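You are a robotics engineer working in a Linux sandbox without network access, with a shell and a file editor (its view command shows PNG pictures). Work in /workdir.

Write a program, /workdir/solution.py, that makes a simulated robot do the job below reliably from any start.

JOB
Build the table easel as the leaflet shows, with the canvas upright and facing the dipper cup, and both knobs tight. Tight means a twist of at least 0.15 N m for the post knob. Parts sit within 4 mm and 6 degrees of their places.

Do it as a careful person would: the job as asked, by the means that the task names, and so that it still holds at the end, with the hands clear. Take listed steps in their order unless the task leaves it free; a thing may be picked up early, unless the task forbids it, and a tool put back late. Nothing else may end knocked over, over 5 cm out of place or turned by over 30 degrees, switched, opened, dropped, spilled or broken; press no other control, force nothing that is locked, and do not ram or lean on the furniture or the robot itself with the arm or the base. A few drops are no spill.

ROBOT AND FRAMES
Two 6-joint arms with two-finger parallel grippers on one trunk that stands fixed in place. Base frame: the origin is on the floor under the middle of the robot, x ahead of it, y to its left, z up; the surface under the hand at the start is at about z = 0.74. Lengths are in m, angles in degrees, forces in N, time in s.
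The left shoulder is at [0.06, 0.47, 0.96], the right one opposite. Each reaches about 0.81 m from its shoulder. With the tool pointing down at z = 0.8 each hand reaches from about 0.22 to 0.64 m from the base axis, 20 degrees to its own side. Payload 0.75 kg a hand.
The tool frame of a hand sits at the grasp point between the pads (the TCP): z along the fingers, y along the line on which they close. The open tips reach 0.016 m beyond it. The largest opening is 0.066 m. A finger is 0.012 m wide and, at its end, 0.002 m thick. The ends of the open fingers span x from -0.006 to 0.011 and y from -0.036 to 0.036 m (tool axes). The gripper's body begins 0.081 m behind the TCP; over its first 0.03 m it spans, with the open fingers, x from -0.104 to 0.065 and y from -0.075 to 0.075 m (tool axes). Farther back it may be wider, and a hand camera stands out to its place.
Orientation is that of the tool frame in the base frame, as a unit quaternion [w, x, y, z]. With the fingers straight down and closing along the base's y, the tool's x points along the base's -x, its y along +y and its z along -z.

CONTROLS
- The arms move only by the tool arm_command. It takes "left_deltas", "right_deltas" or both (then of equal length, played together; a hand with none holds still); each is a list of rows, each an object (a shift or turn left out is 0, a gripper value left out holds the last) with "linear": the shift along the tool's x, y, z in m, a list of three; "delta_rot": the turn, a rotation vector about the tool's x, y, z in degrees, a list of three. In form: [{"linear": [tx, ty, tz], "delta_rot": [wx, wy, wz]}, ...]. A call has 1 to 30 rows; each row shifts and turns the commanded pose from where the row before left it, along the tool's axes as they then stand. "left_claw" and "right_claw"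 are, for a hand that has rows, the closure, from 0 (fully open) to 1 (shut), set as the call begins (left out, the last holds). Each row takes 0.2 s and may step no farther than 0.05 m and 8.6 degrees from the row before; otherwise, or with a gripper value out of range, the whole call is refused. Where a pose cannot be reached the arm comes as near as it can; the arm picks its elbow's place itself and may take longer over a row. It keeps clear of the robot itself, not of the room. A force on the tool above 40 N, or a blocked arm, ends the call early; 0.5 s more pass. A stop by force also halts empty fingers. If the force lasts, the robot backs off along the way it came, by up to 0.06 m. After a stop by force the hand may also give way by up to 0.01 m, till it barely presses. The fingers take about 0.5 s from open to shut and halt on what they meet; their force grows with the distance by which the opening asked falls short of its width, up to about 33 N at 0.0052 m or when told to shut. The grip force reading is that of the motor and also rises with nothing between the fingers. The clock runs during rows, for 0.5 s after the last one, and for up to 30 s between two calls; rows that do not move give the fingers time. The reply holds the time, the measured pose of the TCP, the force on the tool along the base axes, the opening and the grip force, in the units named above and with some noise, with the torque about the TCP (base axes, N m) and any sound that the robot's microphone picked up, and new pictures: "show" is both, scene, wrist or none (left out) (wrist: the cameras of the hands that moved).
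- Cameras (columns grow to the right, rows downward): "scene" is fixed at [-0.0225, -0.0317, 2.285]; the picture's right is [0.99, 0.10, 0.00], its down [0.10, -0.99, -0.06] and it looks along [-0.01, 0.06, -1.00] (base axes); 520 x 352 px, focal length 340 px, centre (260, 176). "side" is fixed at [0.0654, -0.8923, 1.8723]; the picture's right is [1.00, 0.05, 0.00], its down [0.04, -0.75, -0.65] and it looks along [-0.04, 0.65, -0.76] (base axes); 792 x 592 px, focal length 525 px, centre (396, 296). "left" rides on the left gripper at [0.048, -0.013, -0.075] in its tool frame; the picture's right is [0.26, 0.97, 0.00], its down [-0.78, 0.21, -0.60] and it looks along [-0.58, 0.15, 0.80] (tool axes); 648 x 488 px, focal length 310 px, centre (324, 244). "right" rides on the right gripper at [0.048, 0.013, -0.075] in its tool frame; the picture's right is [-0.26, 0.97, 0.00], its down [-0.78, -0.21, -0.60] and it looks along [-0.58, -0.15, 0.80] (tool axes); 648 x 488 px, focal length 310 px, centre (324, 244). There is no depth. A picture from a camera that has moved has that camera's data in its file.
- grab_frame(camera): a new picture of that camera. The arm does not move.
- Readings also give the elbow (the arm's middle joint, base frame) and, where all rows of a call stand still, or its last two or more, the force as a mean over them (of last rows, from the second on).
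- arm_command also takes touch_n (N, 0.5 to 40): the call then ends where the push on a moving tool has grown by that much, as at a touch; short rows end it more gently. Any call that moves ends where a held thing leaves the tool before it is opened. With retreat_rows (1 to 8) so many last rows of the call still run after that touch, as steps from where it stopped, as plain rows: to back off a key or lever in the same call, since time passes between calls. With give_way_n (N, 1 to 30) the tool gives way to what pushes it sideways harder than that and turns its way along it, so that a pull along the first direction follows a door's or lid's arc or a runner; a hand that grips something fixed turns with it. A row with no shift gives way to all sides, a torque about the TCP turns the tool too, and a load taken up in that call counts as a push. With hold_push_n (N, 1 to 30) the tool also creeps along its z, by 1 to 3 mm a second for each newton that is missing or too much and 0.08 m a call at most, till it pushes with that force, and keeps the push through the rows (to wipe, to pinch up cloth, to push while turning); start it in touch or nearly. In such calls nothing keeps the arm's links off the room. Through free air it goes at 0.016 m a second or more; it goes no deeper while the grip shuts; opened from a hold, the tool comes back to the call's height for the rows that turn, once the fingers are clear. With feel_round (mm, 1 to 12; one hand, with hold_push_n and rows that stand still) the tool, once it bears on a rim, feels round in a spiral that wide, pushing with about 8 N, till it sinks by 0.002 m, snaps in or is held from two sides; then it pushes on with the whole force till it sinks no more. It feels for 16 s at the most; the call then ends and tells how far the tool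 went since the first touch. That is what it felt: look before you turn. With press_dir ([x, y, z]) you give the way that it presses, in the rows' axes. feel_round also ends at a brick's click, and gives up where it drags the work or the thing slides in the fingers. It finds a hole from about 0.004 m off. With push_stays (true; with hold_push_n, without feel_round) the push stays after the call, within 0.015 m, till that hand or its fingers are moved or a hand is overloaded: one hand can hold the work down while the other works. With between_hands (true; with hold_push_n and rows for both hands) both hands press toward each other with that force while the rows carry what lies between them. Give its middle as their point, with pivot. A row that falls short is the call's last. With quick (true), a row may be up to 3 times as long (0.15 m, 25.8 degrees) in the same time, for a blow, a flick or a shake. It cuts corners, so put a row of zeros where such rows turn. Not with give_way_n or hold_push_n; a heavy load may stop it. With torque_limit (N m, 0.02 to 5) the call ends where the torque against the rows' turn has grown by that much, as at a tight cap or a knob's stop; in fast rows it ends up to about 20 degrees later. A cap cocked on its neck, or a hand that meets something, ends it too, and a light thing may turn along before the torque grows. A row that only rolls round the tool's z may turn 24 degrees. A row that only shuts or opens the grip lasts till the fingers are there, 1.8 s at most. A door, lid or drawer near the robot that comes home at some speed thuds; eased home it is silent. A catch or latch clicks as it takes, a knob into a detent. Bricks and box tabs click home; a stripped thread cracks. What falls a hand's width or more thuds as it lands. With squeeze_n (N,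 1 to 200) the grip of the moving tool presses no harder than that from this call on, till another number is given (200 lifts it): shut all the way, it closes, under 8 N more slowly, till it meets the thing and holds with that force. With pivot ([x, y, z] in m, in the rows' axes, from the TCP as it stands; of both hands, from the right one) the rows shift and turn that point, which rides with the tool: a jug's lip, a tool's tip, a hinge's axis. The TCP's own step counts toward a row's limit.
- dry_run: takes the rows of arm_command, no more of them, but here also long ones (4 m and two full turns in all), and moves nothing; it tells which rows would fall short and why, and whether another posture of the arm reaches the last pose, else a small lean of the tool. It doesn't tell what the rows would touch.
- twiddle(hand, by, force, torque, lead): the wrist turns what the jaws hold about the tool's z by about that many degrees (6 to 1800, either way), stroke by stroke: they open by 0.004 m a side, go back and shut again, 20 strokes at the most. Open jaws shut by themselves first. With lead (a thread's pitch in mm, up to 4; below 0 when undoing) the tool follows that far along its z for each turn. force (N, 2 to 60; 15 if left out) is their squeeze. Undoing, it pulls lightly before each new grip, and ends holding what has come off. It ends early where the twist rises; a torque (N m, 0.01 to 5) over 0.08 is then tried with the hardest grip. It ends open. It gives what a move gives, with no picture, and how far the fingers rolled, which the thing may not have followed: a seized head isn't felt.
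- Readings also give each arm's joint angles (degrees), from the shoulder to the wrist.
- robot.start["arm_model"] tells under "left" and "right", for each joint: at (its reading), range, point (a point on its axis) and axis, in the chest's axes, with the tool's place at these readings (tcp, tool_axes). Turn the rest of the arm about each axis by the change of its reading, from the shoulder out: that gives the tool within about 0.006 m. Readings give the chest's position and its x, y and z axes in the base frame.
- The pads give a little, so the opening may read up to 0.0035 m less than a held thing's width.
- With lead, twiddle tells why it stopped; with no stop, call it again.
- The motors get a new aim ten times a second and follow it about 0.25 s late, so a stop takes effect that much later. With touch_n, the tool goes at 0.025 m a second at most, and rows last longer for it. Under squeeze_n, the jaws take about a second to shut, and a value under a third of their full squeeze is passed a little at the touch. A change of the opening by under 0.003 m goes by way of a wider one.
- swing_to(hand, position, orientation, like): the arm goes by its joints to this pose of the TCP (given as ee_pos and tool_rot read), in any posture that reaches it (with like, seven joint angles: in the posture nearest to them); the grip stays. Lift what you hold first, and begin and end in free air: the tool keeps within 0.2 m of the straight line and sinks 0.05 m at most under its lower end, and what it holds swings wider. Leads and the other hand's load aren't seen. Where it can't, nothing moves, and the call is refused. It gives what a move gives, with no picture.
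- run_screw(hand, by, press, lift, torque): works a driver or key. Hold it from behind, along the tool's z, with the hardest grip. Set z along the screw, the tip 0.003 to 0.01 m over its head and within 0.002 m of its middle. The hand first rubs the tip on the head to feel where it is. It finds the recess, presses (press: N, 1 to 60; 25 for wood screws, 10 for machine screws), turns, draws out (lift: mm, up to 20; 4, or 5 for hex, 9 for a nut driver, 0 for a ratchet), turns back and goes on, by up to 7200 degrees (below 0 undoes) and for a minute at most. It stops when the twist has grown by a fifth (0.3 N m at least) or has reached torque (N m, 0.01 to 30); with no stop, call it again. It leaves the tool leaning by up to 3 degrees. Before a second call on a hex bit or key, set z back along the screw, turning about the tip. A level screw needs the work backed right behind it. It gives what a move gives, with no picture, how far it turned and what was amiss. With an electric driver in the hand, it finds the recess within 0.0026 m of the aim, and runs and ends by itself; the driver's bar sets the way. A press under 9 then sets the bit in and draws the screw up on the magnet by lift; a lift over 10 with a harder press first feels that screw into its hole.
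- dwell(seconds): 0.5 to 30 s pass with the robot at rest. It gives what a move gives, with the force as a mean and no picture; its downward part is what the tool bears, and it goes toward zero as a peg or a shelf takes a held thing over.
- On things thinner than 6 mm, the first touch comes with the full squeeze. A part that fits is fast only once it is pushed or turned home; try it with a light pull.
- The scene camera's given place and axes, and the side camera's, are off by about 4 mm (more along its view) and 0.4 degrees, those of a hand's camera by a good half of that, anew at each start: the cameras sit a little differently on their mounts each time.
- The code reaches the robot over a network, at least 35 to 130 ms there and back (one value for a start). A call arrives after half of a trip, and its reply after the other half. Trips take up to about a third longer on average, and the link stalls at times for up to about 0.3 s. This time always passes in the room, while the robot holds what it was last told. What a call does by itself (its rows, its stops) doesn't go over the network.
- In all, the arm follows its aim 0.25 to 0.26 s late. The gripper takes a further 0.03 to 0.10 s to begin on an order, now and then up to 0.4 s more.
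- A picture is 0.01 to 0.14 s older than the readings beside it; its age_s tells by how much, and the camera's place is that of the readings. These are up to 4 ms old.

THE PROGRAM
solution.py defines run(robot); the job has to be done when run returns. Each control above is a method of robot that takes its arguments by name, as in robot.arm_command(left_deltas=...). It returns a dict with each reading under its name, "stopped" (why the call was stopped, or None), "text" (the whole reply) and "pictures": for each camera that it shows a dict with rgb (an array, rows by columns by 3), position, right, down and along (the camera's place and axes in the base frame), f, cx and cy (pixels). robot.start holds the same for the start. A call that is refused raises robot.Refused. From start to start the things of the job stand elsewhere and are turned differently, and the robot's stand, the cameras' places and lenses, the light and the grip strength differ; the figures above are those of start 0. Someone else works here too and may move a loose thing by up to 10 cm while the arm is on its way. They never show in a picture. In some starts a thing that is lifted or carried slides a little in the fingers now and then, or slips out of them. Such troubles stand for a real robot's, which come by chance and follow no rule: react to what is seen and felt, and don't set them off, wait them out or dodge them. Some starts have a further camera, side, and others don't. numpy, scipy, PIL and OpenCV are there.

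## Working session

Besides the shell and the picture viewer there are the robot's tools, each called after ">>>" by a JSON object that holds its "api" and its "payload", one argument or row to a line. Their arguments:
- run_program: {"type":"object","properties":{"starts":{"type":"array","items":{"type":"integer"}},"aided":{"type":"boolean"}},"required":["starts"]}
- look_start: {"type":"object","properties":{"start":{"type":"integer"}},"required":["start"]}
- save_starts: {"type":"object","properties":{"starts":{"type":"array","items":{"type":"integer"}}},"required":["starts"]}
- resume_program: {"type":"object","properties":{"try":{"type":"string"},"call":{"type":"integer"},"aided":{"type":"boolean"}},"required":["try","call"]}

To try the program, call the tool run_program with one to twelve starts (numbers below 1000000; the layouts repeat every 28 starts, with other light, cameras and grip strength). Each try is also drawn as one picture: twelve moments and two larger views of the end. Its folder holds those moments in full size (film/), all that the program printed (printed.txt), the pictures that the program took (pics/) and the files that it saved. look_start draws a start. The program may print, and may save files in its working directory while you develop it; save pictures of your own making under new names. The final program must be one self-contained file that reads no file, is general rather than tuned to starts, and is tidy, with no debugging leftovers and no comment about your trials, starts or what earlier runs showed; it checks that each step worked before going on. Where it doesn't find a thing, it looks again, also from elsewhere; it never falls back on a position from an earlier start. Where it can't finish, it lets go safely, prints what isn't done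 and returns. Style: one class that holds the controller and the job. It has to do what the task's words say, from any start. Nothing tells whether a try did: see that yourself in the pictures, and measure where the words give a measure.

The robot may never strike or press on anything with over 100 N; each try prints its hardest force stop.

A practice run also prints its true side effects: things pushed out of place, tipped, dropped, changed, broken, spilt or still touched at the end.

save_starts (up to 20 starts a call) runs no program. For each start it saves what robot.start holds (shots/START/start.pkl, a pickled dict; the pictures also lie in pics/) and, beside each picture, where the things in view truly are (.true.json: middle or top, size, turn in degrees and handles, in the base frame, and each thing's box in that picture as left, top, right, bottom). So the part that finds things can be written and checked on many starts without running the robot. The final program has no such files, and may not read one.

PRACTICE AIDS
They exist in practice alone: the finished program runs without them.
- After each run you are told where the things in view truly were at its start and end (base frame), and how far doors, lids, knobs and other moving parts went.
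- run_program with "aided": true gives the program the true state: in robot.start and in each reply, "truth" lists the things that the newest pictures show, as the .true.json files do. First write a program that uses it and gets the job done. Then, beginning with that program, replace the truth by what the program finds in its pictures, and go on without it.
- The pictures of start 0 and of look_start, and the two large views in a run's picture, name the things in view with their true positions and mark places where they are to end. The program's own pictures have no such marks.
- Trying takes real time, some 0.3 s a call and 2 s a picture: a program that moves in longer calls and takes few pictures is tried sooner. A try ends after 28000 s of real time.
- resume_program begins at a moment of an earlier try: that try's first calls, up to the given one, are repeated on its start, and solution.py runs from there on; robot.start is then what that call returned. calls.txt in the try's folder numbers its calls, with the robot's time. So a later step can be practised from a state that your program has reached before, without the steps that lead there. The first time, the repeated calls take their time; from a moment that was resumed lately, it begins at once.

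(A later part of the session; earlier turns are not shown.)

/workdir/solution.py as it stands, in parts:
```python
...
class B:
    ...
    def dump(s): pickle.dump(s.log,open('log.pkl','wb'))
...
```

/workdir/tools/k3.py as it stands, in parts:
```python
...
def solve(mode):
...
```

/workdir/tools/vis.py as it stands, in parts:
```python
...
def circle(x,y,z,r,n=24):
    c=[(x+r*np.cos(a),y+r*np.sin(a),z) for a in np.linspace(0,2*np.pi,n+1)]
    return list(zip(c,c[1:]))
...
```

```bash
mkdir -p /workdir/src && cd /workdir/src && cat > a_geometry.py <<'E'
"""Builds the table easel with two arms, guided by the two hand cameras.

Lengths are in millimetres and angles in degrees; a pose is a 4 x 4 matrix.
"""
import itertools
from types import SimpleNamespace as Record

import cv2
import numpy as np
from scipy.optimize import least_squares
from scipy.spatial.transform import Rotation

TABLE = 740.0
X, Y, Z = 0, 1, 2


# ---------------------------------------------------------------- poses

def turn(axis, degrees):
    """Rotations about a coordinate axis, one for each angle given."""
    angle = np.radians(np.asarray(degrees, float))
    i, j = (axis + 1) % 3, (axis + 2) % 3
    pose = np.zeros(angle.shape + (4, 4))
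    pose[..., axis, axis] = pose[..., 3, 3] = 1
    pose[..., i, i] = pose[..., j, j] = np.cos(angle)
    pose[..., j, i] = np.sin(angle)
    pose[..., i, j] = -np.sin(angle)
    return pose


def shift(x, y, z):
    offset = np.stack(np.broadcast_arrays(x, y, z), -1)
    pose = np.tile(np.eye(4), offset.shape[:-1] + (1, 1))
    pose[..., :3, 3] = offset
    return pose


def twist(motion):
    """The pose for a shift followed by a rotation vector."""
    motion = np.array(motion, float)
    pose = shift(motion[..., 0], motion[..., 1], motion[..., 2])
    rotations = Rotation.from_rotvec(motion[..., 3:].reshape(-1, 3), degrees=True)
    pose[..., :3, :3] = rotations.as_matrix().reshape(pose.shape[:-2] + (3, 3))
    return pose


def untwist(pose):
    rotations = Rotation.from_matrix(pose[..., :3, :3].reshape(-1, 3, 3))
    vectors = rotations.as_rotvec(degrees=True).reshape(pose.shape[:-2] + (3,))
    return np.concatenate([pose[..., :3, 3], vectors], -1)


def inv(pose):
    return np.linalg.inv(pose)


def apply(pose, points):
    return points @ np.swapaxes(pose[..., :3, :3], -1, -2) + pose[..., None, :3, 3]


def norm(vectors):
    return np.linalg.norm(vectors, axis=-1)


def unit(vectors):
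    return vectors / (norm(vectors)[..., None] + 1e-9)


def wrap(degrees):
    return (degrees + 180) % 360 - 180


def heading(pose):
    return np.degrees(np.arctan2(pose[..., 1, 0], pose[..., 0, 0]))


def on_table(x, y, yaw):
    return shift(x, y, TABLE) @ turn(Z, yaw)


def grid(*axes):
    """All combinations of the given values, one in each row."""
    return np.array(list(itertools.product(*map(np.atleast_1d, axes))), float)


def span(limit, step):
    return np.arange(-(limit // step), limit // step + 1) * step


E
cat > b_arm.py <<'E'
# ---------------------------------------------------------------- the arms

HANDS = ("left", "right")
SIDE = {"left": -1, "right": 1}
SHOULDER = {"left": (60, 470, 960), "right": (60, -470, 960)}
CAMERA = {"left": twist([47.6, -12.6, -74.8, -31.16, -23.97, 72.48]),
          "right": twist([47.6, 12.6, -74.8, -25.67, -33.37, 100.87])}
LOWEST = np.array([-60, -95, 24, -168, -100, -168])
HIGHEST = np.array([150, 66, 160, 168, 121, 168])
PARKED = np.array([10.0, -30, 95, 0, 100, 0])
FULL_OPENING = 66.0
PAD = (3.0, 0.0, 6.0)

# One finger, y counted outward from its pad: two convex pieces as its camera sees it.
FINGER_OUTLINE = (
    np.array([(-2, 0, 16), (8, 0, 16), (8, 2, 16), (-14, 2, -60), (18, 24, -32), (-10, 60, -60)]),
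    np.array([(4, 2, -30), (24, 27, -40), (28, 26, -49), (0, 3, -60), (0, 60, -60)]))
# Balls (x, y, z, radius) that fill a finger, and the rest of the right hand.
FINGER_BALLS = np.array([
    (0, 2, 14, 2), (6, 2, 14, 2), (0, 3, 7, 4), (7, 3, 7, 4), (-1, 5, -3, 6), (8, 5, -3, 6),
    (-1, 8, -15, 8), (10, 8, -15, 8), (-2, 13, -30, 12), (14, 13, -30, 12),
    (-8, 16, -48, 15), (17, 16, -44, 15)], float)
HAND_BALLS = np.vstack([
    grid((-8, 8), span(60, 15), -81, 17),
    grid((50, 60), 13, (-77, -88), 9), [(32, 13, -85, 7)],
    [(x, y, z, 11) for x, z in ((-99, -113), (-103, -120), (-85, -120), (-74, -129), (-55, -126))
     for y in (-11, 0, 11)],
    [(-14, 0, -112, 30), (-5, 0, -145, 32), (0, 0, -175, 36), (0, 0, -205, 42)]])


def links(hand, joints):
    """Poses of the upper arm, the forearm and the tool."""
    side, q = SIDE[hand], np.moveaxis(np.asarray(joints, float), -1, 0)
    upper = shift(*SHOULDER[hand]) @ turn(Z, side * q[0]) @ turn(Y, q[1])
    fore = upper @ shift(60, 0, 300) @ turn(Y, q[2] - 90)
    wrist = fore @ shift(300, 0, 0) @ turn(X, side * q[3]) @ turn(Y, q[4]) @ turn(X, side * q[5])
    return upper, fore, wrist @ shift(200, 0, 0) @ turn(Y, 90)


def tool_pose(hand, joints):
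    return links(hand, joints)[2]


def joint_angles(hand, tool, bend):
    """Joints for tool poses, with the wrist bent up (-1) or down (+1); NaN out of reach."""
    side, upper, fore = SIDE[hand], np.hypot(60, 300), 300.0
    wrist = tool[..., :3, 3] - 200 * tool[..., :3, 2] - SHOULDER[hand]
    cosine = (norm(wrist) ** 2 - upper ** 2 - fore ** 2) / (2 * upper * fore)
    elbow = np.arccos(np.where(abs(cosine) <= 1, cosine, np.nan))
    crank = np.arctan2(60, 300)
    swivel = np.degrees(np.arctan2(wrist[..., 1], wrist[..., 0]))
    q2 = np.degrees(np.arctan2(norm(wrist[..., :2]), wrist[..., 2]) - crank
                    - np.arctan2(fore * np.sin(elbow), upper + fore * np.cos(elbow)))
    q3 = np.degrees(elbow + crank)
    m = turn(Y, 90 - q2 - q3) @ turn(Z, -swivel) @ tool @ turn(Y, -90)
    q4 = np.degrees(np.arctan2(bend * m[..., 1, 0], -bend * m[..., 2, 0]))
    q5 = np.degrees(np.arccos(np.clip(m[..., 0, 0], -1, 1))) * bend
    q6 = np.degrees(np.arctan2(bend * m[..., 0, 1], bend * m[..., 0, 2]))
    return np.stack([side * swivel, q2, q3, side * q4, q5, side * q6], -1)


def slack(joints):
    """Degrees left to the nearest joint limit or to a straight wrist; below 0 if unusable."""
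    room = np.minimum(joints - LOWEST, HIGHEST - joints).min(-1)
    return np.nan_to_num(np.minimum(room, abs(joints[..., 4]) - 14), nan=-1.0)


def lag(hand, joints, way):
    """How far the soft joints come to rest from their aim after turning the given way."""
    upper, fore, tool = (link[:3, 3] for link in links(hand, joints))
    out = np.array([np.cos(np.radians(joints[0])), SIDE[hand] * np.sin(np.radians(joints[0])), 0])
    lever = (tool - upper) @ out / 500
    sag = np.array([0, 1.1 * lever, 0.4, 0, 0.15, 0])
    friction = np.array([0.15, 0.25 + 0.5 * lever, 0.5, 0.3, 0.25, 0.2])
    return sag - way * friction


def hand_balls(hand, opening):
    finger = FINGER_BALLS + (0, opening / 2, 0, 0)
    return np.vstack([finger, finger * (1, -1, 1, 1), HAND_BALLS * (1, SIDE[hand], 1, 1)])


def moved_balls(pose, balls):
    centres = apply(pose, balls[:, :3])
    return np.concatenate([centres, np.broadcast_to(balls[:, 3:], centres.shape[:-1] + (1,))], -1)


E
cat > c_models.py <<'E'
# ---------------------------------------------------------------- shapes of the things
# A box is (x0, x1, y0, y1, z0, z1). An edge is (start, end, facing, bulge): it shows only from the
# side that it faces, and with a bulge it is the outline of a cylinder round the line given.

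def edge(start, end, facing=(0, 0, 0), bulge=0):
    return [(start, end, facing, bulge)]


def rim(box, z):
    corners = [(box[0], box[2], z), (box[1], box[2], z), (box[1], box[3], z), (box[0], box[3], z)]
    return sum((edge(corners[i - 1], corners[i]) for i in range(4)), [])


def uprights(box):
    return sum((edge((x, y, box[4]), (x, y, box[5])) for x in box[:2] for y in box[2:4]), [])


def wireframe(box):
    return rim(box, box[4]) + rim(box, box[5]) + uprights(box)


def ring(x, y, z, radius, facing=0):
    """A level circle; facing 1 or -1 keeps only its near or its far half."""
    angles = np.linspace(0, 2 * np.pi, 21)
    rays = np.c_[np.cos(angles), np.sin(angles), 0 * angles]
    points = (x, y, z) + radius * 1.004 * rays
    return sum((edge(points[i], points[i + 1], facing * (rays[i] + rays[i + 1]))
                for i in range(20)), [])


def flanks(radius, z0, z1):
    return sum((edge((0, 0, z0), (0, 0, z1), bulge=side * radius) for side in (-1, 1)), [])


def block(half_x, half_y, z0, z1, x=0, y=0):
    return (x - half_x, x + half_x, y - half_y, y + half_y, z0, z1)


def carve(box, pockets):
    """The boxes that are left of a box with the pockets cut out."""
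    pieces = [list(box)]
    for pocket in pockets:
        rest = []
        for piece in pieces:
            if any(pocket[i] >= piece[i + 1] or pocket[i + 1] <= piece[i] for i in (0, 2, 4)):
                rest.append(piece)
                continue
            for i in range(6):
                if (pocket[i] - piece[i]) * (-1) ** i > 0:
                    rest.append(piece[:i ^ 1] + [pocket[i]] + piece[(i ^ 1) + 1:])
                    piece[i] = pocket[i]
        pieces = rest
    return pieces


def shape(edges, bounds, solids=None, spacing=3.0, **traits):
    """A model: points along its edges, boxes that bound it and boxes that block the view."""
    rows = []
    for start, end, facing, bulge in edges:
        line = np.subtract(end, start)
        count = max(1, int(norm(line) / spacing))
        weight = min(1.0, np.sqrt(12 / count))
        rows += [[*(start + line * (i + 1) / (count + 1)), *unit(line), *facing, bulge, weight]
                 for i in range(count)]
    rows, bounds = np.array(rows), np.array(bounds, float)
    balls = []
    for low, high in zip(bounds[:, 0::2], bounds[:, 1::2]):
        radius = min(high - low) / 2
        cells = [np.linspace(a + radius, b - radius, int(np.ceil((b - a) / radius / 1.6 - 0.3)))
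                 for a, b in zip(low, high)]
        balls.append(grid(*cells, radius))
    low, high = bounds[:, 0::2].min(0), bounds[:, 1::2].max(0)
    return Record(points=rows[:, :3], along=rows[:, 3:6], facing=rows[:, 6:9], bulge=rows[:, 9],
                  weight=rows[:, 10], bounds=bounds, balls=np.vstack(balls),
                  solids=bounds if solids is None else np.array(solids, float),
                  middle=(low + high) / 2, size=high - low, **traits)


def carved(body, pockets, **traits):
    edges = wireframe(body)
    for pocket in pockets:
        edges += wireframe(pocket)
    open_ended = [pocket[:4] + (pocket[4] or -1, pocket[5] + 1) for pocket in pockets]
    return shape(edges, [body], carve(body, open_ended), **traits)


POSTS_AT = (-80, 80)
POST_LINE = 22.0
PLATE, BLOCK_TOP = 18.0, 38.0
WOOD_LENGTH, POST_LENGTH = 186.0, 210.0
RECESS_AT = -44.0


def foot_shape():
    boxes = [block(110, 75, 0, PLATE)] + [block(18, 30, PLATE, BLOCK_TOP, x, POST_LINE)
                                          for x in POSTS_AT]
    edges = sum(map(wireframe, boxes), []) + ring(0, RECESS_AT, PLATE, 20.3)
    for x in POSTS_AT:
        edges += rim(block(7.5, 7.5, 0, 0, x, POST_LINE), BLOCK_TOP)
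    return shape(edges, boxes, spacing=4.0, period=360)


def post_shape():
    wood, stud = block(7, 7, 0, WOOD_LENGTH), block(3, 3, WOOD_LENGTH, POST_LENGTH)
    edges = uprights(block(7, 7, 2, WOOD_LENGTH - 2)) + rim(wood, 2) + rim(wood, WOOD_LENGTH - 2)
    return shape(edges + flanks(3, WOOD_LENGTH, POST_LENGTH - 2), [wood, stud],
                 [block(7, 7, 2, WOOD_LENGTH - 2)], spacing=2.0, period=90)


def rail_shape():
    body = block(100, 12, 0, 12)
    return shape(wireframe(body) + ring(-80, 0, 12, 4) + ring(80, 0, 12, 4), [body], period=180)


def round_shape(radius, height, bore):
    edges = (ring(0, 0, height, radius) + ring(0, 0, 0, radius, 1) + flanks(radius, 0, height)
             + ring(0, 0, height, bore))
    bounds = [block(radius * a, radius * b, 0, height) for a, b in ((1, .4), (.75, .75), (.4, 1))]
    return shape(edges, bounds, [block(radius * .7, radius * .7, 0, height)], period=15)


def holes(y, height):
    return [block(7.7, 7.7, 0, height, x, y) for x in POSTS_AT]


SHAPES = {
    "foot": foot_shape(),
    "post": post_shape(),
    "collar": carved(block(13, 13, 0, 26), [block(7.7, 7.7, 0, 26)], spacing=2.0, period=90),
    "ledge": carved(block(100, 24, 0, 16), holes(10, 16) + [
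        block(61, 9, 11.5, 16, y=10), block(90, 6, 12, 16, y=-12)], period=360),
    "canvas": carved(block(60, 8, 0, 90), [], period=360),
    "clamp": carved(block(100, 14, 0, 16), holes(0, 16), period=180),
    "rail": rail_shape(),
    "knob": round_shape(13, 16, 3),
    "cup": round_shape(19, 28, 17.5),
    "holder": carved(block(60, 40, 0, 26), [], period=180),
    "rest": carved(block(50, 30, 0, 16), [], period=180),
}


def gaps(balls, things):
    """For each set of balls, the least distance to the table and to the things."""
    least = (balls[..., 2] - balls[..., 3]).min(-1) - TABLE
    for thing in things:
        local = apply(inv(thing.pose), balls[..., :3])
        outside = norm(np.maximum(abs(local - thing.shape.middle) - thing.shape.size / 2, 0))
        near = outside - balls[..., 3] < 40
        distance = np.full(near.shape, 40.0)
        boxes, points = thing.shape.bounds, local[near][:, None]
        beyond = np.maximum(boxes[:, 0::2] - points, points - boxes[:, 1::2])
        distance[near] = norm(np.maximum(beyond, 0)).min(1) - balls[near][:, 3]
        least = np.minimum(least, distance.min(-1))
    return least


E
cat > d_vision.py <<'E'
# ---------------------------------------------------------------- seeing

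def project(view, points):
    """Pixels of points given in the camera's frame."""
    return points[..., :2] / np.maximum(points[..., 2:], 5) * view.focal + view.centre


def finger_free(view, mount, opening):
    """The pixels that the hand's own fingers leave free."""
    covered = np.zeros(view.image.shape[:2], np.uint8)
    for piece, side in itertools.product(FINGER_OUTLINE, (-1, 1)):
        pixels = project(view, apply(inv(mount), (piece + (0, opening / 2, 0)) * (1, side, 1)))
        cv2.fillConvexPoly(covered, cv2.convexHull(pixels.round().astype(np.int32)), 1)
    return cv2.dilate(covered, np.ones((13, 13), np.uint8)) == 0


def blocked(points, eye, things, balls):
    """Which points are hidden from the eye by the things or by the balls."""
    hidden = np.zeros(len(points), bool)
    for thing in things:
        frame, boxes = inv(thing.pose), thing.shape.solids
        local = apply(frame, points)[:, None]
        ray = apply(frame, eye[None]) - local + 1e-9
        a, b = (boxes[:, 0::2] + 0.03 - local) / ray, (boxes[:, 1::2] - 0.03 - local) / ray
        enter, leave = np.minimum(a, b).max(2), np.maximum(a, b).min(2)
        hidden |= ((leave > np.maximum(enter, 0)) & (enter < 1)).any(1)
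    if len(balls):
        rays, centres = points - eye, balls[:, :3] - eye
        depth = np.clip(unit(rays) @ centres.T, 0, norm(rays)[:, None])
        miss = norm(centres) ** 2 - 2 * depth * (unit(rays) @ centres.T) + depth ** 2
        hidden |= (miss < (balls[:, 3] + 2) ** 2).any(1)
    return hidden


def outline(view, thing, scene):
    """The thing's edge points that the view should show, with their pixels and normals there."""
    model, relative = thing.shape, inv(view.pose) @ thing.pose
    sight = inv(relative)[:3, 3] - model.points
    points = model.points + model.bulge[:, None] * unit(np.cross(model.along, sight))
    seen = apply(relative, points)
    pixels = project(view, seen)
    height, width = view.free.shape
    shown = ((seen[:, 2] > 20) & (pixels > 4).all(1) & (pixels < (width - 5, height - 5)).all(1)
             & ((model.facing * sight).sum(1) >= 0))
    shown[shown] = view.free[tuple(pixels[shown].round().astype(int).T[::-1])]
    screens = [thing] + [other for other in scene if other is not thing]
    shown[shown] = ~blocked(apply(thing.pose, points[shown]), view.pose[:3, 3], screens, view.balls)
    ahead = project(view, apply(relative, points + model.along)) - pixels
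    shown &= norm(ahead) > 0.1
    return Record(points=points[shown], along=model.along[shown], pixels=pixels[shown],
                  weight=(model.weight * np.minimum(norm(ahead), 1))[shown],
                  normals=unit(ahead[shown, ::-1] * (-1, 1)))


def seek_edges(view, pixels, normals, reach):
    """Offsets along the normals to the best edge within reach, and the edges' contrast."""
    steps = np.arange(-reach - 1, reach + 1.01, 0.5)
    colours = 0
    for aside in (-1.5, 0, 1.5):
        spots = (pixels + aside * normals[:, ::-1] * (1, -1))[:, None]
        spots = (spots + steps[:, None] * normals[:, None]).astype(np.float32)
        colours = colours + cv2.remap(view.image, spots, None, cv2.INTER_LINEAR,
                                      borderMode=cv2.BORDER_REPLICATE)
    slope = norm(colours[:, 2:] - colours[:, :-2]) / 1.73 / (colours.mean((1, 2))[:, None] + 75)
    before, here, after, steps = slope[:, :-2], slope[:, 1:-1], slope[:, 2:], steps[2:-2]
    merit = ((here >= before) & (here > after)) * np.minimum(here, 0.15 + 0.1 * here)
    best = np.arange(len(pixels)), (merit * np.exp(-0.8 * (steps / reach) ** 2)).argmax(1)
    curve = np.minimum(before[best] - 2 * here[best] + after[best], -1e-6)
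    return steps[best[1]] + 0.25 * np.clip((before[best] - after[best]) / curve, -1, 1), merit[best]


def edge_maps(image):
    """Edge strength from 0 to 1, for each of twelve directions of the edge's normal."""
    light = np.log(image + 25)
    gx, gy = (cv2.Sobel(light, cv2.CV_32F, *order) / 8 for order in ((1, 0), (0, 1)))
    xx, xy, yy = (gx * gx).sum(2), (gx * gy).sum(2), (gy * gy).sum(2)
    strength = np.clip(np.sqrt(xx + yy) / 0.1, 0, 1)
    direction = np.arctan2(2 * xy, xx - yy)
    return [strength * np.clip(4 * np.cos(direction - k * np.pi / 6) - 2.6, 0, 1)
            for k in range(12)]


def spread(image, pixels):
    return cv2.GaussianBlur(cv2.dilate(image, np.ones((pixels, pixels), np.uint8)), (0, 0), 1.0)


def direction_bin(along):
    return np.round(np.arctan2(along[..., 0], -along[..., 1]) * 12 / np.pi).astype(int) % 12


def hunt(views, thing, poses, scene):
    """Moves the thing to whichever of these nearby poses lies best on the pictures' edges."""
    merit = np.zeros(len(poses))
    for view in views:
        seen = outline(view, thing, scene)
        if view.maps is None:
            view.maps = np.array([spread(m * view.free, 3) for m in edge_maps(view.image)])
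        some = slice(None, None, len(seen.points) // 120 + 1)
        relative = (inv(view.pose) @ poses).astype(np.float32)
        pixels = project(view, apply(relative, seen.points[some]))
        ahead = project(view, apply(relative, (seen.points + seen.along)[some])) - pixels
        at = np.clip(pixels.round().astype(int), 0, np.array(view.free.shape[::-1]) - 1)
        merit += view.maps[direction_bin(ahead), at[..., 1], at[..., 0]] @ seen.weight[some]
    thing.pose = poses[merit.argmax()]


def fit(views, loose, scene, reaches=(6, 4, 3, 2, 2), view_play=(0.4, 0.1)):
    """Lays the things' edges on the pictures. `loose` pairs each thing with its play, that is how
    far it may be off along and about its own axes. Sets each thing's `support`, the share of its
    edges that were found, and `doubt`, the covariance of its pose."""
    items = [thing for thing, _ in loose] + list(views)
    play = np.concatenate([play for _, play in loose] + [np.repeat(view_play, 3)] * len(views))
    starts = inv(np.array([item.pose for item in items]))
    for reach in reaches:
        marks = []
        for i, j in itertools.product(range(len(loose)), range(len(loose), len(items))):
            seen = outline(items[j], items[i], scene)
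            if len(seen.points):
                offsets, contrast = seek_edges(items[j], seen.pixels, seen.normals, reach)
                seen.pixels += offsets[:, None] * seen.normals
                seen.clear = np.clip(contrast / 0.07, 0, 1) ** 2
                marks.append((i, j, seen))
        for _ in range(3):
            normal = np.diag(1 / play ** 2)
            pull = -untwist(starts @ np.array([item.pose for item in items])).ravel() / play ** 2
            for i, j, seen in marks:
                view, relative = items[j], inv(items[j].pose) @ items[i].pose
                points = apply(relative, seen.points)
                seen.error = ((seen.pixels - project(view, points)) * seen.normals).sum(1)
                slant = (seen.normals * points[:, :2]).sum(1) / points[:, 2]
                push = np.c_[seen.normals, -slant] * view.focal / points[:, 2:]
                local = push @ relative[:3, :3]
                rates = np.c_[local, np.radians(np.cross(seen.points, local)),
                              -push, -np.radians(np.cross(points, push))]
                weight = seen.weight * seen.clear / (1 + (seen.error / (0.25 * reach)) ** 2)
                at = np.r_[6 * i:6 * i + 6, 6 * j:6 * j + 6]
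                normal[np.ix_(at, at)] += rates.T @ (rates * weight[:, None])
                pull[at] += rates.T @ (weight * seen.error)
            for item, step in zip(items, np.linalg.solve(normal, pull).reshape(-1, 6)):
                item.pose = item.pose @ twist(step)
    doubt = inv(normal)
    for i, (thing, _) in enumerate(loose):
        own = [seen for k, _, seen in marks if k == i]
        thing.shown = sum(seen.weight.sum() for seen in own)
        found = sum(seen.weight @ (seen.clear * (abs(seen.error) < 1)) for seen in own)
        thing.support = found / (thing.shown + 2)
        thing.doubt = doubt[6 * i:6 * i + 6, 6 * i:6 * i + 6]


E
```

```text
(no output)
```

```bash
cd /workdir/src && cat > e_control.py <<'E'
# ---------------------------------------------------------------- controller and job

SITE = on_table(340, 0, -90)
ON_TABLE = np.array([8, 8, 0.3, 0.2, 0.2, 8])
IN_HAND = np.array([2, 2, 2, 2, 2, 2.0])
STANDING = np.array([0.4, 0.4, 0.5, 1.2, 1.2, 1.5])
UNKNOWN = np.array([30, 30, 30, 8, 8, 8.0])
# Expected size of each arm's errors: joint zeros, camera mount, place of the shoulder.
TUNE_SPREAD = np.array([1.5, 1.5, 1.5, 3, 3, 2, 1.5, 1.5, 1.5, .2, .2, .2, 4, 4, 4, .7, .7, .7])


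def new_thing(kind, pose):
    return Record(kind=kind, shape=SHAPES[kind], pose=pose, seat=None, support=0.0)


def tuned_base(hand, tune):
    return shift(*SHOULDER[hand]) @ twist(tune[12:]) @ inv(shift(*SHOULDER[hand]))


def tuned_tool(hand, tune, joints):
    return tuned_base(hand, tune) @ tool_pose(hand, joints + tune[:6])


def tuned_mount(hand, tune):
    return CAMERA[hand] @ twist(tune[6:12])


class EaselBuilder:
    def __init__(self, robot):
        self.robot = robot
        self.arms = {hand: Record(hand=hand, tune=np.zeros(18), load=None) for hand in HANDS}
        self.things = []
        self.foot = None
        self.sightings = []
        self.random = np.random.default_rng(0)
        self.read(robot.start)
        for arm in self.arms.values():
            arm.aim = arm.joints

    # ------------------------------------------------------------ state of the arms

    def read(self, reply):
        for hand, arm in self.arms.items():
            w, x, y, z = reply[hand + "_tool_rot"]
            tool = shift(*np.multiply(reply[hand + "_ee_pos"], 1000))
            tool[:3, :3] = Rotation.from_quat([x, y, z, w]).as_matrix()
            rounded = np.delete(reply[hand + "_joint angles"], 2)
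            exact = joint_angles(hand, tool, np.copysign(1, rounded[4]))
            arm.joints = exact if abs(exact - rounded).max() < 1.5 else rounded
            arm.opening = reply[hand + "_gripper_width"] * 1000
            if arm.load:
                arm.load.pose = self.tool(arm) @ arm.hold
        return reply

    def other(self, arm):
        return self.arms[HANDS[arm.hand == "left"]]

    def tool(self, arm, joints=None):
        return tuned_tool(arm.hand, arm.tune, arm.joints if joints is None else joints)

    def solve(self, arm, tool, bend=None):
        bend = np.sign(arm.joints[4]) if bend is None else bend
        tool = inv(tuned_base(arm.hand, arm.tune)) @ tool
        return joint_angles(arm.hand, tool, bend) - arm.tune[:6]

    def body(self, arm, joints=None, opening=None):
        """Balls that fill the hand and the arm."""
        joints = arm.joints if joints is None else joints
        base = tuned_base(arm.hand, arm.tune)
        upper, fore, tool = (base @ link for link in links(arm.hand, joints + arm.tune[:6]))
        return np.concatenate([
            moved_balls(tool, hand_balls(arm.hand, arm.opening if opening is None else opening)),
            moved_balls(fore, grid(range(0, 300, 40), 0, 0, 40)),
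            moved_balls(upper, grid(0, 0, range(100, 301, 50), 45))], -2)

    def clearance(self, arm, joints, opening=None, ignore=()):
        """The least gap round the arm and its load, for each row of joint angles."""
        balls = self.body(arm, joints, opening)
        if arm.load and arm.load not in ignore:
            load = moved_balls(self.tool(arm, joints) @ arm.hold, arm.load.shape.balls)
            balls = np.concatenate([balls, load], -2)
        things = [t for t in self.things if t is not arm.load and all(t is not i for i in ignore)]
        partner = self.body(self.other(arm))
        apart = norm(balls[..., ::2, None, :3] - partner[::2, :3]) - balls[..., ::2, 3:]
        return np.minimum(gaps(balls, things), (apart - partner[::2, 3]).min((-1, -2)) - 20)

    # ------------------------------------------------------------ moving

    def way_is_free(self, arm, stops, margin):
        for a, b in zip(stops, stops[1:]):
            if slack(b) < 0 or self.clearance(arm, np.linspace(a, b, 7)).min() < margin:
                return False
        for a, b in zip(stops, stops[1:]):
            count = int(abs(b - a) @ (.7, .7, .6, .3, .3, .15)) + 2
            if self.clearance(arm, np.linspace(a, b, count)).min() < margin:
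                return False
        return True

    def route(self, arm, goal):
        """Joint angles to pass through on a free way to the goal."""
        ends = np.array([arm.joints, goal])
        margin = min(15, 0.8 * self.clearance(arm, ends).min())
        if self.way_is_free(arm, ends, margin):
            return [goal]
        for attempt in range(400):
            noise = self.random.normal(0, 1, (2, 6)) * (1, .6, 1, 1, 1, 1) - (0, 1.5, 0, 0, 0, 0)
            stops = np.clip(ends + noise * (3 + attempt / 15), LOWEST, HIGHEST)
            if self.way_is_free(arm, [arm.joints, *stops, goal], margin):
                return [*stops, goal]
        raise RuntimeError(f"the {arm.hand} arm found no free way")

    def swing(self, arm, goal, stops=None):
        """Takes the arm through free air to the given joint angles."""
        for stop in stops or self.route(arm, goal):
            legs = int(abs((stop - arm.joints) / (35, 25, 35, 70, 60, 100)).max()) + 1
            for joints in np.linspace(arm.joints, stop, legs + 1)[1:]:
                arm.aim = joints - lag(arm.hand, joints, np.tanh((joints - arm.joints) / 0.3))
                tool = tool_pose(arm.hand, arm.aim)
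                x, y, z, w = Rotation.from_matrix(tool[:3, :3]).as_quat().tolist()
                self.read(self.robot.swing_to(
                    hand=arm.hand, position=(tool[:3, 3] / 1000).tolist(),
                    orientation=[w, x, y, z], like=np.insert(arm.aim, 2, 0).tolist()))

    def steer(self, arm, aims, **options):
        """Sends the arm's aim through the given joint angles, one row for each."""
        tools = tool_pose(arm.hand, np.vstack([arm.aim, aims]))
        rows = [{"linear": (step[:3] / 1000).tolist(), "delta_rot": step[3:].tolist()}
                for step in untwist(inv(tools[:-1]) @ tools[1:])]
        for first in range(0, len(rows), 30):
            part = {arm.hand + "_deltas": rows[first:first + 30]}
            reply = self.read(self.robot.arm_command(**part, **options))
            arm.aim = aims[first:first + 30][-1]
            if reply["stopped"]:
                arm.aim = arm.joints
                break
        return reply

    def glide(self, arm, goal, pace=10.0, **options):
        """Moves the tool in a straight line, by `pace` millimetres a row."""
        start = self.tool(arm)
        motion = untwist(inv(start) @ goal)
        count = int(max(norm(motion[:3]) / pace, norm(motion[3:]) / (0.4 * pace))) + 1
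        path = self.solve(arm, start @ twist(np.linspace(0, 1, count + 1)[:, None] * motion))
        if np.isnan(path).any():
            raise RuntimeError(f"the {arm.hand} arm cannot reach that far")
        ways = np.tanh(np.diff(path, axis=0) * count / 0.15)
        aims = np.array([q - lag(arm.hand, q, way) for q, way in zip(path[1:], ways)])
        return self.steer(arm, aims, **options)

    def set_jaws(self, arm, opening, squeeze=200):
        claw = {arm.hand + "_claw": float(np.clip(1 - opening / FULL_OPENING, 0, 1))}
        self.steer(arm, np.array([arm.aim] * 5), squeeze_n=squeeze, **claw)

    # ------------------------------------------------------------ looking

    def look(self, *arms):
        """New views from the cameras of these arms."""
        rows = {arm.hand + "_deltas": [{}] for arm in arms}
        reply = self.read(self.robot.arm_command(**rows, show="wrist"))
        return [self.make_view(arm, reply["pictures"][arm.hand]) for arm in arms]

    def make_view(self, arm, picture):
        mount = tuned_mount(arm.hand, arm.tune)
        view = Record(hand=arm.hand, joints=arm.joints, pose=self.tool(arm) @ mount, maps=None,
                      focal=picture["f"], centre=np.array([picture["cx"], picture["cy"]]) - 0.5,
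                      image=cv2.GaussianBlur(picture["rgb"].astype(np.float32), (0, 0), 0.7),
                      balls=self.body(self.other(arm)))
        view.free = finger_free(view, mount, arm.opening)
        return view

    def viewpoints(self, arm, target, distances, slopes):
        """Joint angles that show the target in the half of the picture that the fingers leave
        free, with the place of the camera for each."""
        bearing, slope, roll, distance = grid(range(0, 360, 15), slopes, range(0, 360, 15),
                                              distances).T
        cameras = (shift(*target) @ turn(Z, bearing) @ turn(Y, 90 + slope) @ turn(Z, roll)
                   @ shift(0, 0, -distance) @ turn(X, -15))
        tools = cameras @ inv(tuned_mount(arm.hand, arm.tune))
        joints = np.vstack([self.solve(arm, tools, bend) for bend in (1, -1)])
        usable = (slack(joints) > 6) & (joints[:, 2] > 35)
        return joints[usable], np.vstack([cameras[:, :3, 3]] * 2)[usable]

    def go_and_see(self, arm, points, distances, slopes, wish=None):
        """Brings the camera to a near place with a free line of sight to the points."""
        joints, eyes = self.viewpoints(arm, points.mean(0), distances, slopes)
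        cost = abs(joints - arm.joints) @ (.3, .3, .3, .15, .15, .1)
        if wish is not None:
            cost += 100 * norm(unit(eyes - points.mean(0)) - unit(np.array(wish, float)))
        partner, best = self.body(self.other(arm)), (np.inf, None)
        for i in np.argsort(cost)[:500]:
            if cost[i] < best[0]:
                price = cost[i] + 150 * blocked(points, eyes[i], self.things, partner).mean()
                if price < best[0] and self.clearance(arm, joints[i]) > 25:
                    best = price, joints[i]
        if best[1] is not None:
            self.swing(arm, best[1])
        return best[1] is not None

    def note_foot(self, views):
        """Keeps where each view shows the foot, as a measure of the arms' errors."""
        group = self.sightings[-1].group + 1 if self.sightings else 0
        for view in views:
            foot = new_thing("foot", self.foot.pose)
            others = [thing for thing in self.things if thing is not self.foot]
            fit([view], [(foot, UNKNOWN)], others, (5, 3, 2, 2), view_play=(0.25, 0.07))
            if foot.support > 0.5 and foot.shown > 50:
                self.sightings.append(Record(
                    hand=view.hand, joints=view.joints, group=group, foot=self.foot.pose,
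                    seen=inv(view.pose) @ foot.pose, trust=np.linalg.cholesky(inv(foot.doubt)).T))

    def calibrate(self):
        """Finds the errors of both arms from all sightings of the foot."""
        groups, member = np.unique([s.group for s in self.sightings], return_inverse=True)
        feet = np.array([s.foot for s in self.sightings])
        unseen = inv(np.array([s.seen for s in self.sightings]))
        joints, trust, hands = (np.array([getattr(s, key) for s in self.sightings])
                                for key in ("joints", "trust", "hand"))

        def misfit(values):
            x, y, yaw = values[36:].reshape(-1, 3)[member].T
            cameras = np.empty_like(feet)
            for hand, tune in zip(HANDS, values[:36].reshape(2, 18)):
                own = hands == hand
                cameras[own] = tuned_tool(hand, tune, joints[own]) @ tuned_mount(hand, tune)
            errors = untwist(unseen @ inv(cameras) @ feet @ shift(x, y, 0) @ turn(Z, yaw))
            errors = (trust @ errors[..., None])[..., 0]
            errors /= (1 + norm(errors)[:, None] ** 2 / 16) ** 0.3
            return np.r_[errors.ravel(), values[:36] / np.tile(TUNE_SPREAD, 2), values[36:] / 50]

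        start = np.r_[np.ravel([arm.tune for arm in self.arms.values()]), np.zeros(3 * len(groups))]
        result = least_squares(misfit, start, method="lm", ftol=1e-4)
        for arm, tune in zip(self.arms.values(), result.x[:36].reshape(2, 18)):
            arm.tune = tune
        x, y, yaw = result.x[-3:]
        self.foot.pose = feet[-1] @ shift(x, y, 0) @ turn(Z, yaw)
        return norm(result.fun[:6 * len(feet)].reshape(-1, 6))

E
cat > z_main.py <<'E'

def run(robot):
    EaselBuilder(robot).run()
E
cat > ../tools/devlib.py <<'E'

# ================= DEV =================
import pickle, io, time, os, base64, traceback
np.set_printoptions(suppress=True, linewidth=200, precision=2)
KIND={'easel foot':'foot','easel post':'post','square collar':'collar','grooved ledge':'ledge','landscape canvas':'canvas','clamp bar':'clamp','head rail':'rail','dipper cup':'cup','post knob':'knob','canvas rest':'rest','post holder':'holder'}
class Proxy:
    def __init__(s,robot,n=0): s.r=robot; s.start=robot.start; s.Refused=robot.Refused; s.n=n; s.log=[]; s.truth=robot.start.get('truth'); s.t=robot.start['time']; s.ctl=None; s.last=robot.start
    def __getattr__(s,name):
        def call(**k):
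            s.n+=1; d=getattr(s.r,name)(**k); s.last=d
            if d.get('truth'): s.truth=d['truth']
            s.t=d.get('time',s.t)
            if d.get('stopped'): print('   STOPPED',s.n,name,d['stopped'])
            s.log.append((s.n,name,k,{a:b for a,b in d.items() if a not in('pictures','truth')}))
            return d
        return call
class Pk(pickle.Pickler):
    def persistent_id(s,o):
        for k,v in SHAPES.items():
            if o is v: return k
class Un(pickle.Unpickler):
    def persistent_load(s,k): return SHAPES[k]
def dumps(o):
    f=io.BytesIO(); Pk(f).dump(o); return f.getvalue()
def loads(b): return Un(io.BytesIO(b)).load()
def tpose(t): return shift(*(np.array(t['centre'])*1000-[0,0,t['size'][2]*500]))@turn(Z,t['yaw'])
def draw(view,things,scene,z=1):
    im=cv2.resize(np.clip(view.image[...,::-1],0,255).astype(np.uint8),None,fx=z,fy=z,interpolation=cv2.INTER_CUBIC)
    for t in things:
        for p in (outline(view,t,scene).pixels+.5)*z-.5: cv2.circle(im,(int(p[0]*16),int(p[1]*16)),10+3*z,(0,0,255),-1,cv2.LINE_AA,4)
    return im
class Base(EaselBuilder):
    def __init__(s,robot,state=None):
        s.moves=[]; s.meta=[]
        if state:
            n,d=loads(state); s.__dict__.update(d); s.robot=Proxy(robot,n)
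            if 'left_ee_pos' in robot.start: s.read(robot.start)
        else: EaselBuilder.__init__(s,Proxy(robot))
    def p(s,*a): print('[%d %.0fs]'%(s.robot.n,s.robot.t),*a)
    def state(s): return {k:v for k,v in s.__dict__.items() if k not in('robot','moves','meta','looked')}
    def ck(s,tag=''):
        open('ck_%d.pkl'%s.robot.n,'wb').write(dumps((s.robot.n,s.state()))); s.p('CK',tag)
    def steer(s,arm,aims,**o):
        q0=arm.joints; a0=arm.aim; r=EaselBuilder.steer(s,arm,aims,**o); s.moves.append((s.robot.n,'steer',arm.hand,q0,a0,np.array(aims),arm.joints,arm.load and arm.load.kind)); return r
    def swing(s,arm,goal,stops=None):
        q0=arm.joints; a0=arm.aim; r=EaselBuilder.swing(s,arm,goal,stops); s.moves.append((s.robot.n,'swing',arm.hand,q0,a0,arm.aim[None],arm.joints,arm.load and arm.load.kind)); return r
    def make_view(s,arm,picture):
        v=EaselBuilder.make_view(s,arm,picture); v.n=s.robot.n
        s.meta.append(dumps(dict(n=v.n,hand=v.hand,joints=v.joints,pose=v.pose,balls=v.balls,opening=arm.opening,tune=arm.tune,things=[(t.kind,t.pose) for t in s.things],truth=s.robot.last.get('truth'))))
        return v
    def show(s,views,things,tag='',z=1):
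        cv2.imwrite('dbg_%03d%s.jpg'%(views[0].n,tag),np.hstack([draw(v,things,s.things,z) for v in views]))
    def tr(s,*kinds):
        for t in s.robot.truth or []:
            if KIND.get(t['name']) in kinds: print('    truth',t['name'],t['centre'],t['yaw'],t['tilt'],t['foot_top_z'],{k:v for k,v in t.items() if k not in('name','centre','size','yaw','tilt','box','foot_top_z')} or '')
    def get(s,kind): return [t for t in s.things if t.kind==kind]
    def finish(s):
        pickle.dump((s.moves,s.meta,s.robot.log),open('trace.pkl','wb'))
def run(robot):
    c=Dev(robot,base64.b64decode(STATE) if STATE else None); t=time.time()
    try: c.main()
    except Exception: traceback.print_exc(file=__import__('sys').stdout)
    finally: c.ck('end'); c.finish(); print('real %.0f s cpu %.0f'%(time.time()-t,time.process_time()))
E
cat > ../mk.py <<'E'
#!/usr/bin/env python3
"""mk.py [exp.py [run call]] -> solution.py ; without args: the final file"""
import sys,glob,base64,os
os.chdir('/workdir')
parts=sorted(glob.glob('src/*.py')); src=''.join(open(f).read() for f in parts)
open('tools/easel.py','w').write(src+open('tools/devlib.py').read())
if len(sys.argv)>1:
    st=''
    if len(sys.argv)>3: st=base64.b64encode(open(glob.glob('runs/%s*/ck_%s.pkl'%(sys.argv[2],sys.argv[3]))[0],'rb').read()).decode()
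    src+=open('tools/devlib.py').read()+open(sys.argv[1]).read()+'\nSTATE=%r\n'%st
compile(src,'solution.py','exec'); open('solution.py','w').write(src)
E
chmod +x ../mk.py; mkdir -p ../exp; cat > ../exp/e1.py <<'E'
class Dev(Base):
    def main(s):
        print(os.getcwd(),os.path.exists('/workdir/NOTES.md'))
        for t in s.robot.truth:
            if t['name'] in KIND: s.things.append(new_thing(KIND[t['name']],tpose(t)))
        print([t.kind for t in s.things])
        s.foot=s.get('foot')[0]; views=[]
        for arm in s.arms.values(): s.swing(arm,PARKED); s.p(arm.joints-PARKED,s.tool(arm)[:3,3])
        for arm in s.arms.values():
            J,E=s.viewpoints(arm,s.foot.pose[:3,3],(260,330),(45,60,75,89))
            ok=s.body(arm,J)[...,2].min(1)>990; J=J[ok]; print(len(J))
            pick=[J[np.argmin(abs(J-arm.joints).sum(1))]]
            for k in range(7): pick.append(J[norm((J[:,None]-np.array(pick))*(1,1,1,.6,.8,.4)).min(1).argmax()])
            while pick:
                q=pick.pop(int(np.argmin([abs(q-arm.joints).sum() for q in pick]))); t0=s.robot.t
                s.swing(arm,q); v=s.look(arm)[0]; views.append(v)
                f=new_thing('foot',s.foot.pose); rel=inv(v.pose)@f.pose
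                for sp,mv in((span(8,2),span(8,.5)),(span(1.5,.5),span(1,.25))):
                    g=grid(mv,mv,sp); rel=inv(v.pose)@f.pose; ax=unit(rel[:3,3])
                    hunt([v],f,v.pose@twist(np.c_[0*g,g[:,:2],0*g[:,0]])@twist(np.c_[0*g,g[:,2:]*ax])@rel,[])
                fit([v],[(f,UNKNOWN)],[],(8,6,4,3,2,2),view_play=(.25,.07))
                s.p(q,arm.joints-q,'%.1fs'%(s.robot.t-t0),'sup %.2f shown %.0f'%(f.support,f.shown),untwist(inv(s.foot.pose)@f.pose)); s.show([v],[f])
                if f.support>.5: s.sightings.append(Record(hand=v.hand,joints=v.joints,group=0,foot=s.foot.pose,seen=inv(v.pose)@f.pose,trust=np.linalg.cholesky(inv(f.doubt)).T))
            s.swing(arm,PARKED)
        print(s.calibrate())
        for arm in s.arms.values(): print(arm.tune)
        print(untwist(s.foot.pose)); s.tr('foot')
E
cd ..; ./mk.py exp/e1.py
```

```text
(no output)
```

>>> {"api": "run_program", "payload": {
  "starts": [2],
  "aided": true
}}

```text
start 2: the program ran to its end; ended at 5 s after 4 calls; force stops 0; side effects: none; picture: runs/012_start2/film.png
truly, at the start (base frame, m): easel foot middle [0.369, 0.048, 0.759], turned -103.0 degrees; easel post middle [0.58, 0.251, 0.851], turned -107.0 degrees; square collar middle [0.46, 0.269, 0.753], turned -157.0 degrees; easel post middle [0.559, 0.184, 0.851], turned -107.0 degrees; square collar middle [0.376, 0.229, 0.753], turned -143.0 degrees; grooved ledge middle [0.377, 0.399, 0.748], turned 48.0 degrees; landscape canvas middle [0.519, -0.185, 0.791], turned -92.0 degrees; clamp bar middle [0.473, -0.321, 0.748], turned 163.0 degrees; head rail middle [0.286, -0.153, 0.746], turned -171.0 degrees; dipper cup middle [0.224, 0.194, 0.754], turned 30.0 degrees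; post knob middle [0.526, -0.069, 0.748], turned 117.0 degrees; post knob middle [0.515, -0.015, 0.748], turned -76.0 degrees; post holder middle [0.57, 0.217, 0.753], turned -107.0 degrees; canvas rest middle [0.519, -0.185, 0.748], turned -92.0 degrees
truly, at the end (base frame, m): easel foot middle [0.369, 0.048, 0.759], turned -103.0 degrees; easel post middle [0.58, 0.251, 0.851], turned -107.0 degrees; square collar middle [0.46, 0.269, 0.753], turned -157.0 degrees; easel post middle [0.559, 0.184, 0.851], turned -107.0 degrees; square collar middle [0.376, 0.229, 0.753], turned -143.0 degrees; grooved ledge middle [0.377, 0.399, 0.748], turned 48.0 degrees; landscape canvas middle [0.519, -0.185, 0.791], turned -92.0 degrees; clamp bar middle [0.473, -0.321, 0.748], turned 163.0 degrees; head rail middle [0.286, -0.153, 0.746], turned -171.0 degrees; dipper cup middle [0.224, 0.194, 0.754], turned 30.0 degrees; post knob middle [0.526, -0.069, 0.748], turned 117.0 degrees; post knob middle [0.515, -0.015, 0.748], turned -76.0 degrees; manikin forearm middle [0.395, -0.56, 0.784], turned -90.0 degrees
/workdir/runs/012_start2 True
['foot', 'post', 'collar', 'post', 'collar', 'ledge', 'canvas', 'clamp', 'rail', 'cup', 'knob', 'knob', 'holder', 'rest']
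[2 2s] [ 0.14 -0.46  0.17  0.12 -0.19  0.11] [ 280.7  430.1 1184.4]
[4 5s] [-0.18 -0.48  0.16 -0.08 -0.26  0.06] [ 281.2 -432.  1184.6]
0
Traceback (most recent call last):
  File "solution.py", line 782, in run
    try: c.main()
         ~~~~~~^^
  File "solution.py", line 796, in main
    pick=[J[np.argmin(abs(J-arm.joints).sum(1))]]
            ~~~~~~~~~^^^^^^^^^^^^^^^^^^^^^^^^^^
ValueError: attempt to get argmin of an empty sequence
[4 5s] CK end
real 4 s cpu 2
```

```bash
cd /workdir; sed -i 's/(260,330),(45,60,75,89)/(340,380),(50,60,70,80,89)/; s/>990/>975/' exp/e1.py; ./mk.py exp/e1.py
```

```text
(no output)
```

>>> {"api": "run_program", "payload": {
  "starts": [2],
  "aided": true
}}

```text
start 2: the program ran to its end; ended at 116 s after 72 calls; force stops 0; side effects: none; picture: runs/013_start2/film.png
truly, at the start (base frame, m): easel foot middle [0.369, 0.048, 0.759], turned -103.0 degrees; easel post middle [0.58, 0.251, 0.851], turned -107.0 degrees; square collar middle [0.46, 0.269, 0.753], turned -157.0 degrees; easel post middle [0.559, 0.184, 0.851], turned -107.0 degrees; square collar middle [0.376, 0.229, 0.753], turned -143.0 degrees; grooved ledge middle [0.377, 0.399, 0.748], turned 48.0 degrees; landscape canvas middle [0.519, -0.185, 0.791], turned -92.0 degrees; clamp bar middle [0.473, -0.321, 0.748], turned 163.0 degrees; head rail middle [0.286, -0.153, 0.746], turned -171.0 degrees; dipper cup middle [0.224, 0.194, 0.754], turned 30.0 degrees; post knob middle [0.526, -0.069, 0.748], turned 117.0 degrees; post knob middle [0.515, -0.015, 0.748], turned -76.0 degrees; post holder middle [0.57, 0.217, 0.753], turned -107.0 degrees; canvas rest middle [0.519, -0.185, 0.748], turned -92.0 degrees
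truly, at the end (base frame, m): easel foot middle [0.369, 0.048, 0.759], turned -103.0 degrees; easel post middle [0.58, 0.251, 0.851], turned -107.0 degrees; square collar middle [0.46, 0.269, 0.753], turned -157.0 degrees; easel post middle [0.559, 0.184, 0.851], turned -107.0 degrees; square collar middle [0.376, 0.229, 0.753], turned -143.0 degrees; grooved ledge middle [0.377, 0.399, 0.748], turned 48.0 degrees; landscape canvas middle [0.519, -0.185, 0.791], turned -92.0 degrees; clamp bar middle [0.473, -0.321, 0.748], turned 163.0 degrees; head rail middle [0.286, -0.153, 0.746], turned -171.0 degrees; dipper cup middle [0.224, 0.194, 0.754], turned 30.0 degrees; post knob middle [0.526, -0.069, 0.748], turned 117.0 degrees; post knob middle [0.515, -0.015, 0.748], turned -76.0 degrees; manikin forearm middle [0.395, -0.56, 0.784], turned -90.0 degrees
 36.21   42.97   35.49   10.62   99.97 -140.16] [-0.04  0.11  0.14 -0.14 -0.04 -0.02] 7.3s sup 0.71 shown 269 [-2.25 -6.73  0.86 -2.48 -0.32  1.22]
[23 35s] [  42.08   37.27   42.6  -159.63  -93.62  -58.4 ] [-0.11 -0.15  0.69 -0.18  0.05 -0.  ] 8.3s sup 0.85 shown 259 [ 2.47  9.99  0.85  0.74 -0.43  1.49]
[27 40s] [  43.6   -10.52  121.4  -150.61  -34.13  -66.59] [-0.1  -0.41  0.19  0.46 -0.2  -0.45] 5.3s sup 0.84 shown 259 [-2.26 11.26  0.89  1.44 -1.18  1.52]
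[33 52s] [ 64.5   -9.45 119.66 158.56 -32.88   1.94] [-0.11 -0.19  0.03  0.54  0.1   0.05] 11.2s sup 0.76 shown 272 [ 4.86  4.81  1.18  1.05 -1.32  0.56]
[36 56s] [ 69.04  20.58  72.21 160.18 -92.46 147.59] [ 0.05  0.15 -0.26  0.15 -0.33  0.02] 4.9s sup 0.85 shown 269 [ 6.18 12.49  0.49  1.32 -0.95  0.52]
655
[43 67s] [52.83 15.68 81.71 12.42 73.34  2.51] [ 0.09 -0.05  0.02  0.25 -0.24 -0.02] 3.3s sup 0.83 shown 260 [ 22.4   10.08 -13.08   1.52  -3.01   1.17]
[46 72s] [ 74.45  38.55  43.73 -18.29  80.61 161.12] [ 0.03  0.05 -0.21  0.03  0.16 -0.08] 4.9s sup 0.72 shown 269 [16.69 18.61  3.55  3.52 -2.85 -0.96]
[51 81s] [  64.24   40.88   35.29  -12.15   86.73 -161.93] [-0.02 -0.06  0.11  0.24 -0.14  0.01] 8.5s sup 0.81 shown 214 [18.06 15.98 -1.38  1.74 -3.28 -0.81]
[54 85s] [  68.8     4.24  104.58  -27.64   35.27 -153.51] [-0.1  -0.3   0.15  0.42 -0.13 -0.28] 4.2s sup 0.79 shown 240 [12.76 16.61 -5.42  2.74 -2.14  0.4 ]
[57 90s] [  52.11    3.43  105.4  -161.81  -32.15  -33.79] [-0.18 -0.07  0.19  0.01 -0.45 -0.38] 5.6s sup 0.72 shown 266 [-11.78  21.22   0.2    2.75   1.76   0.64]
[60 95s] [  45.04   31.32   56.3  -155.02  -91.02 -152.8 ] [ 0.05  0.22 -0.5  -0.1  -0.58  0.22] 4.4s sup 0.70 shown 234 [-4.83 30.21 -8.21  3.1   0.27 -1.04]
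[66 106s] [ 66.74  37.74  41.77 159.94 -93.06  81.28] [ 0.1  -0.01 -0.07  0.22 -0.12 -0.01] 11.2s sup 0.74 shown 241 [-20.33  27.27   6.56   3.18   1.79   0.3 ]
[69 110s] [ 68.8    4.24 104.58 152.36 -35.27  26.49] [ 0.07 -0.3   0.1  -0.29 -0.36  0.11] 4.2s sup 0.78 shown 268 [-23.13   8.73   9.24   2.6    2.36   2.34]
[2.52 0.94 3.24 3.8  0.93 2.35 1.88 1.5  0.95 2.72 2.08 1.21 3.31 1.77 0.94 1.61]
[ 0.06 -0.4  -0.39 -0.31 -1.27 -0.76 -0.94 -1.99  0.23 -0.02 -0.06 -0.02 -0.26  1.24  2.76  0.34  0.85 -0.01]
[-0.51  0.21 -0.34  3.05 -2.28 -0.72  1.76  0.4   0.37  0.06 -0.03 -0.06  0.22 -1.25  4.75 -0.19  0.07 -0.11]
[ 374.17   49.87  740.     -0.     -0.   -102.69]
    truth easel foot [0.369, 0.048, 0.759] -103.0 0 [0.74, 0.778] 
[72 116s] CK end
real 136 s cpu 15
```

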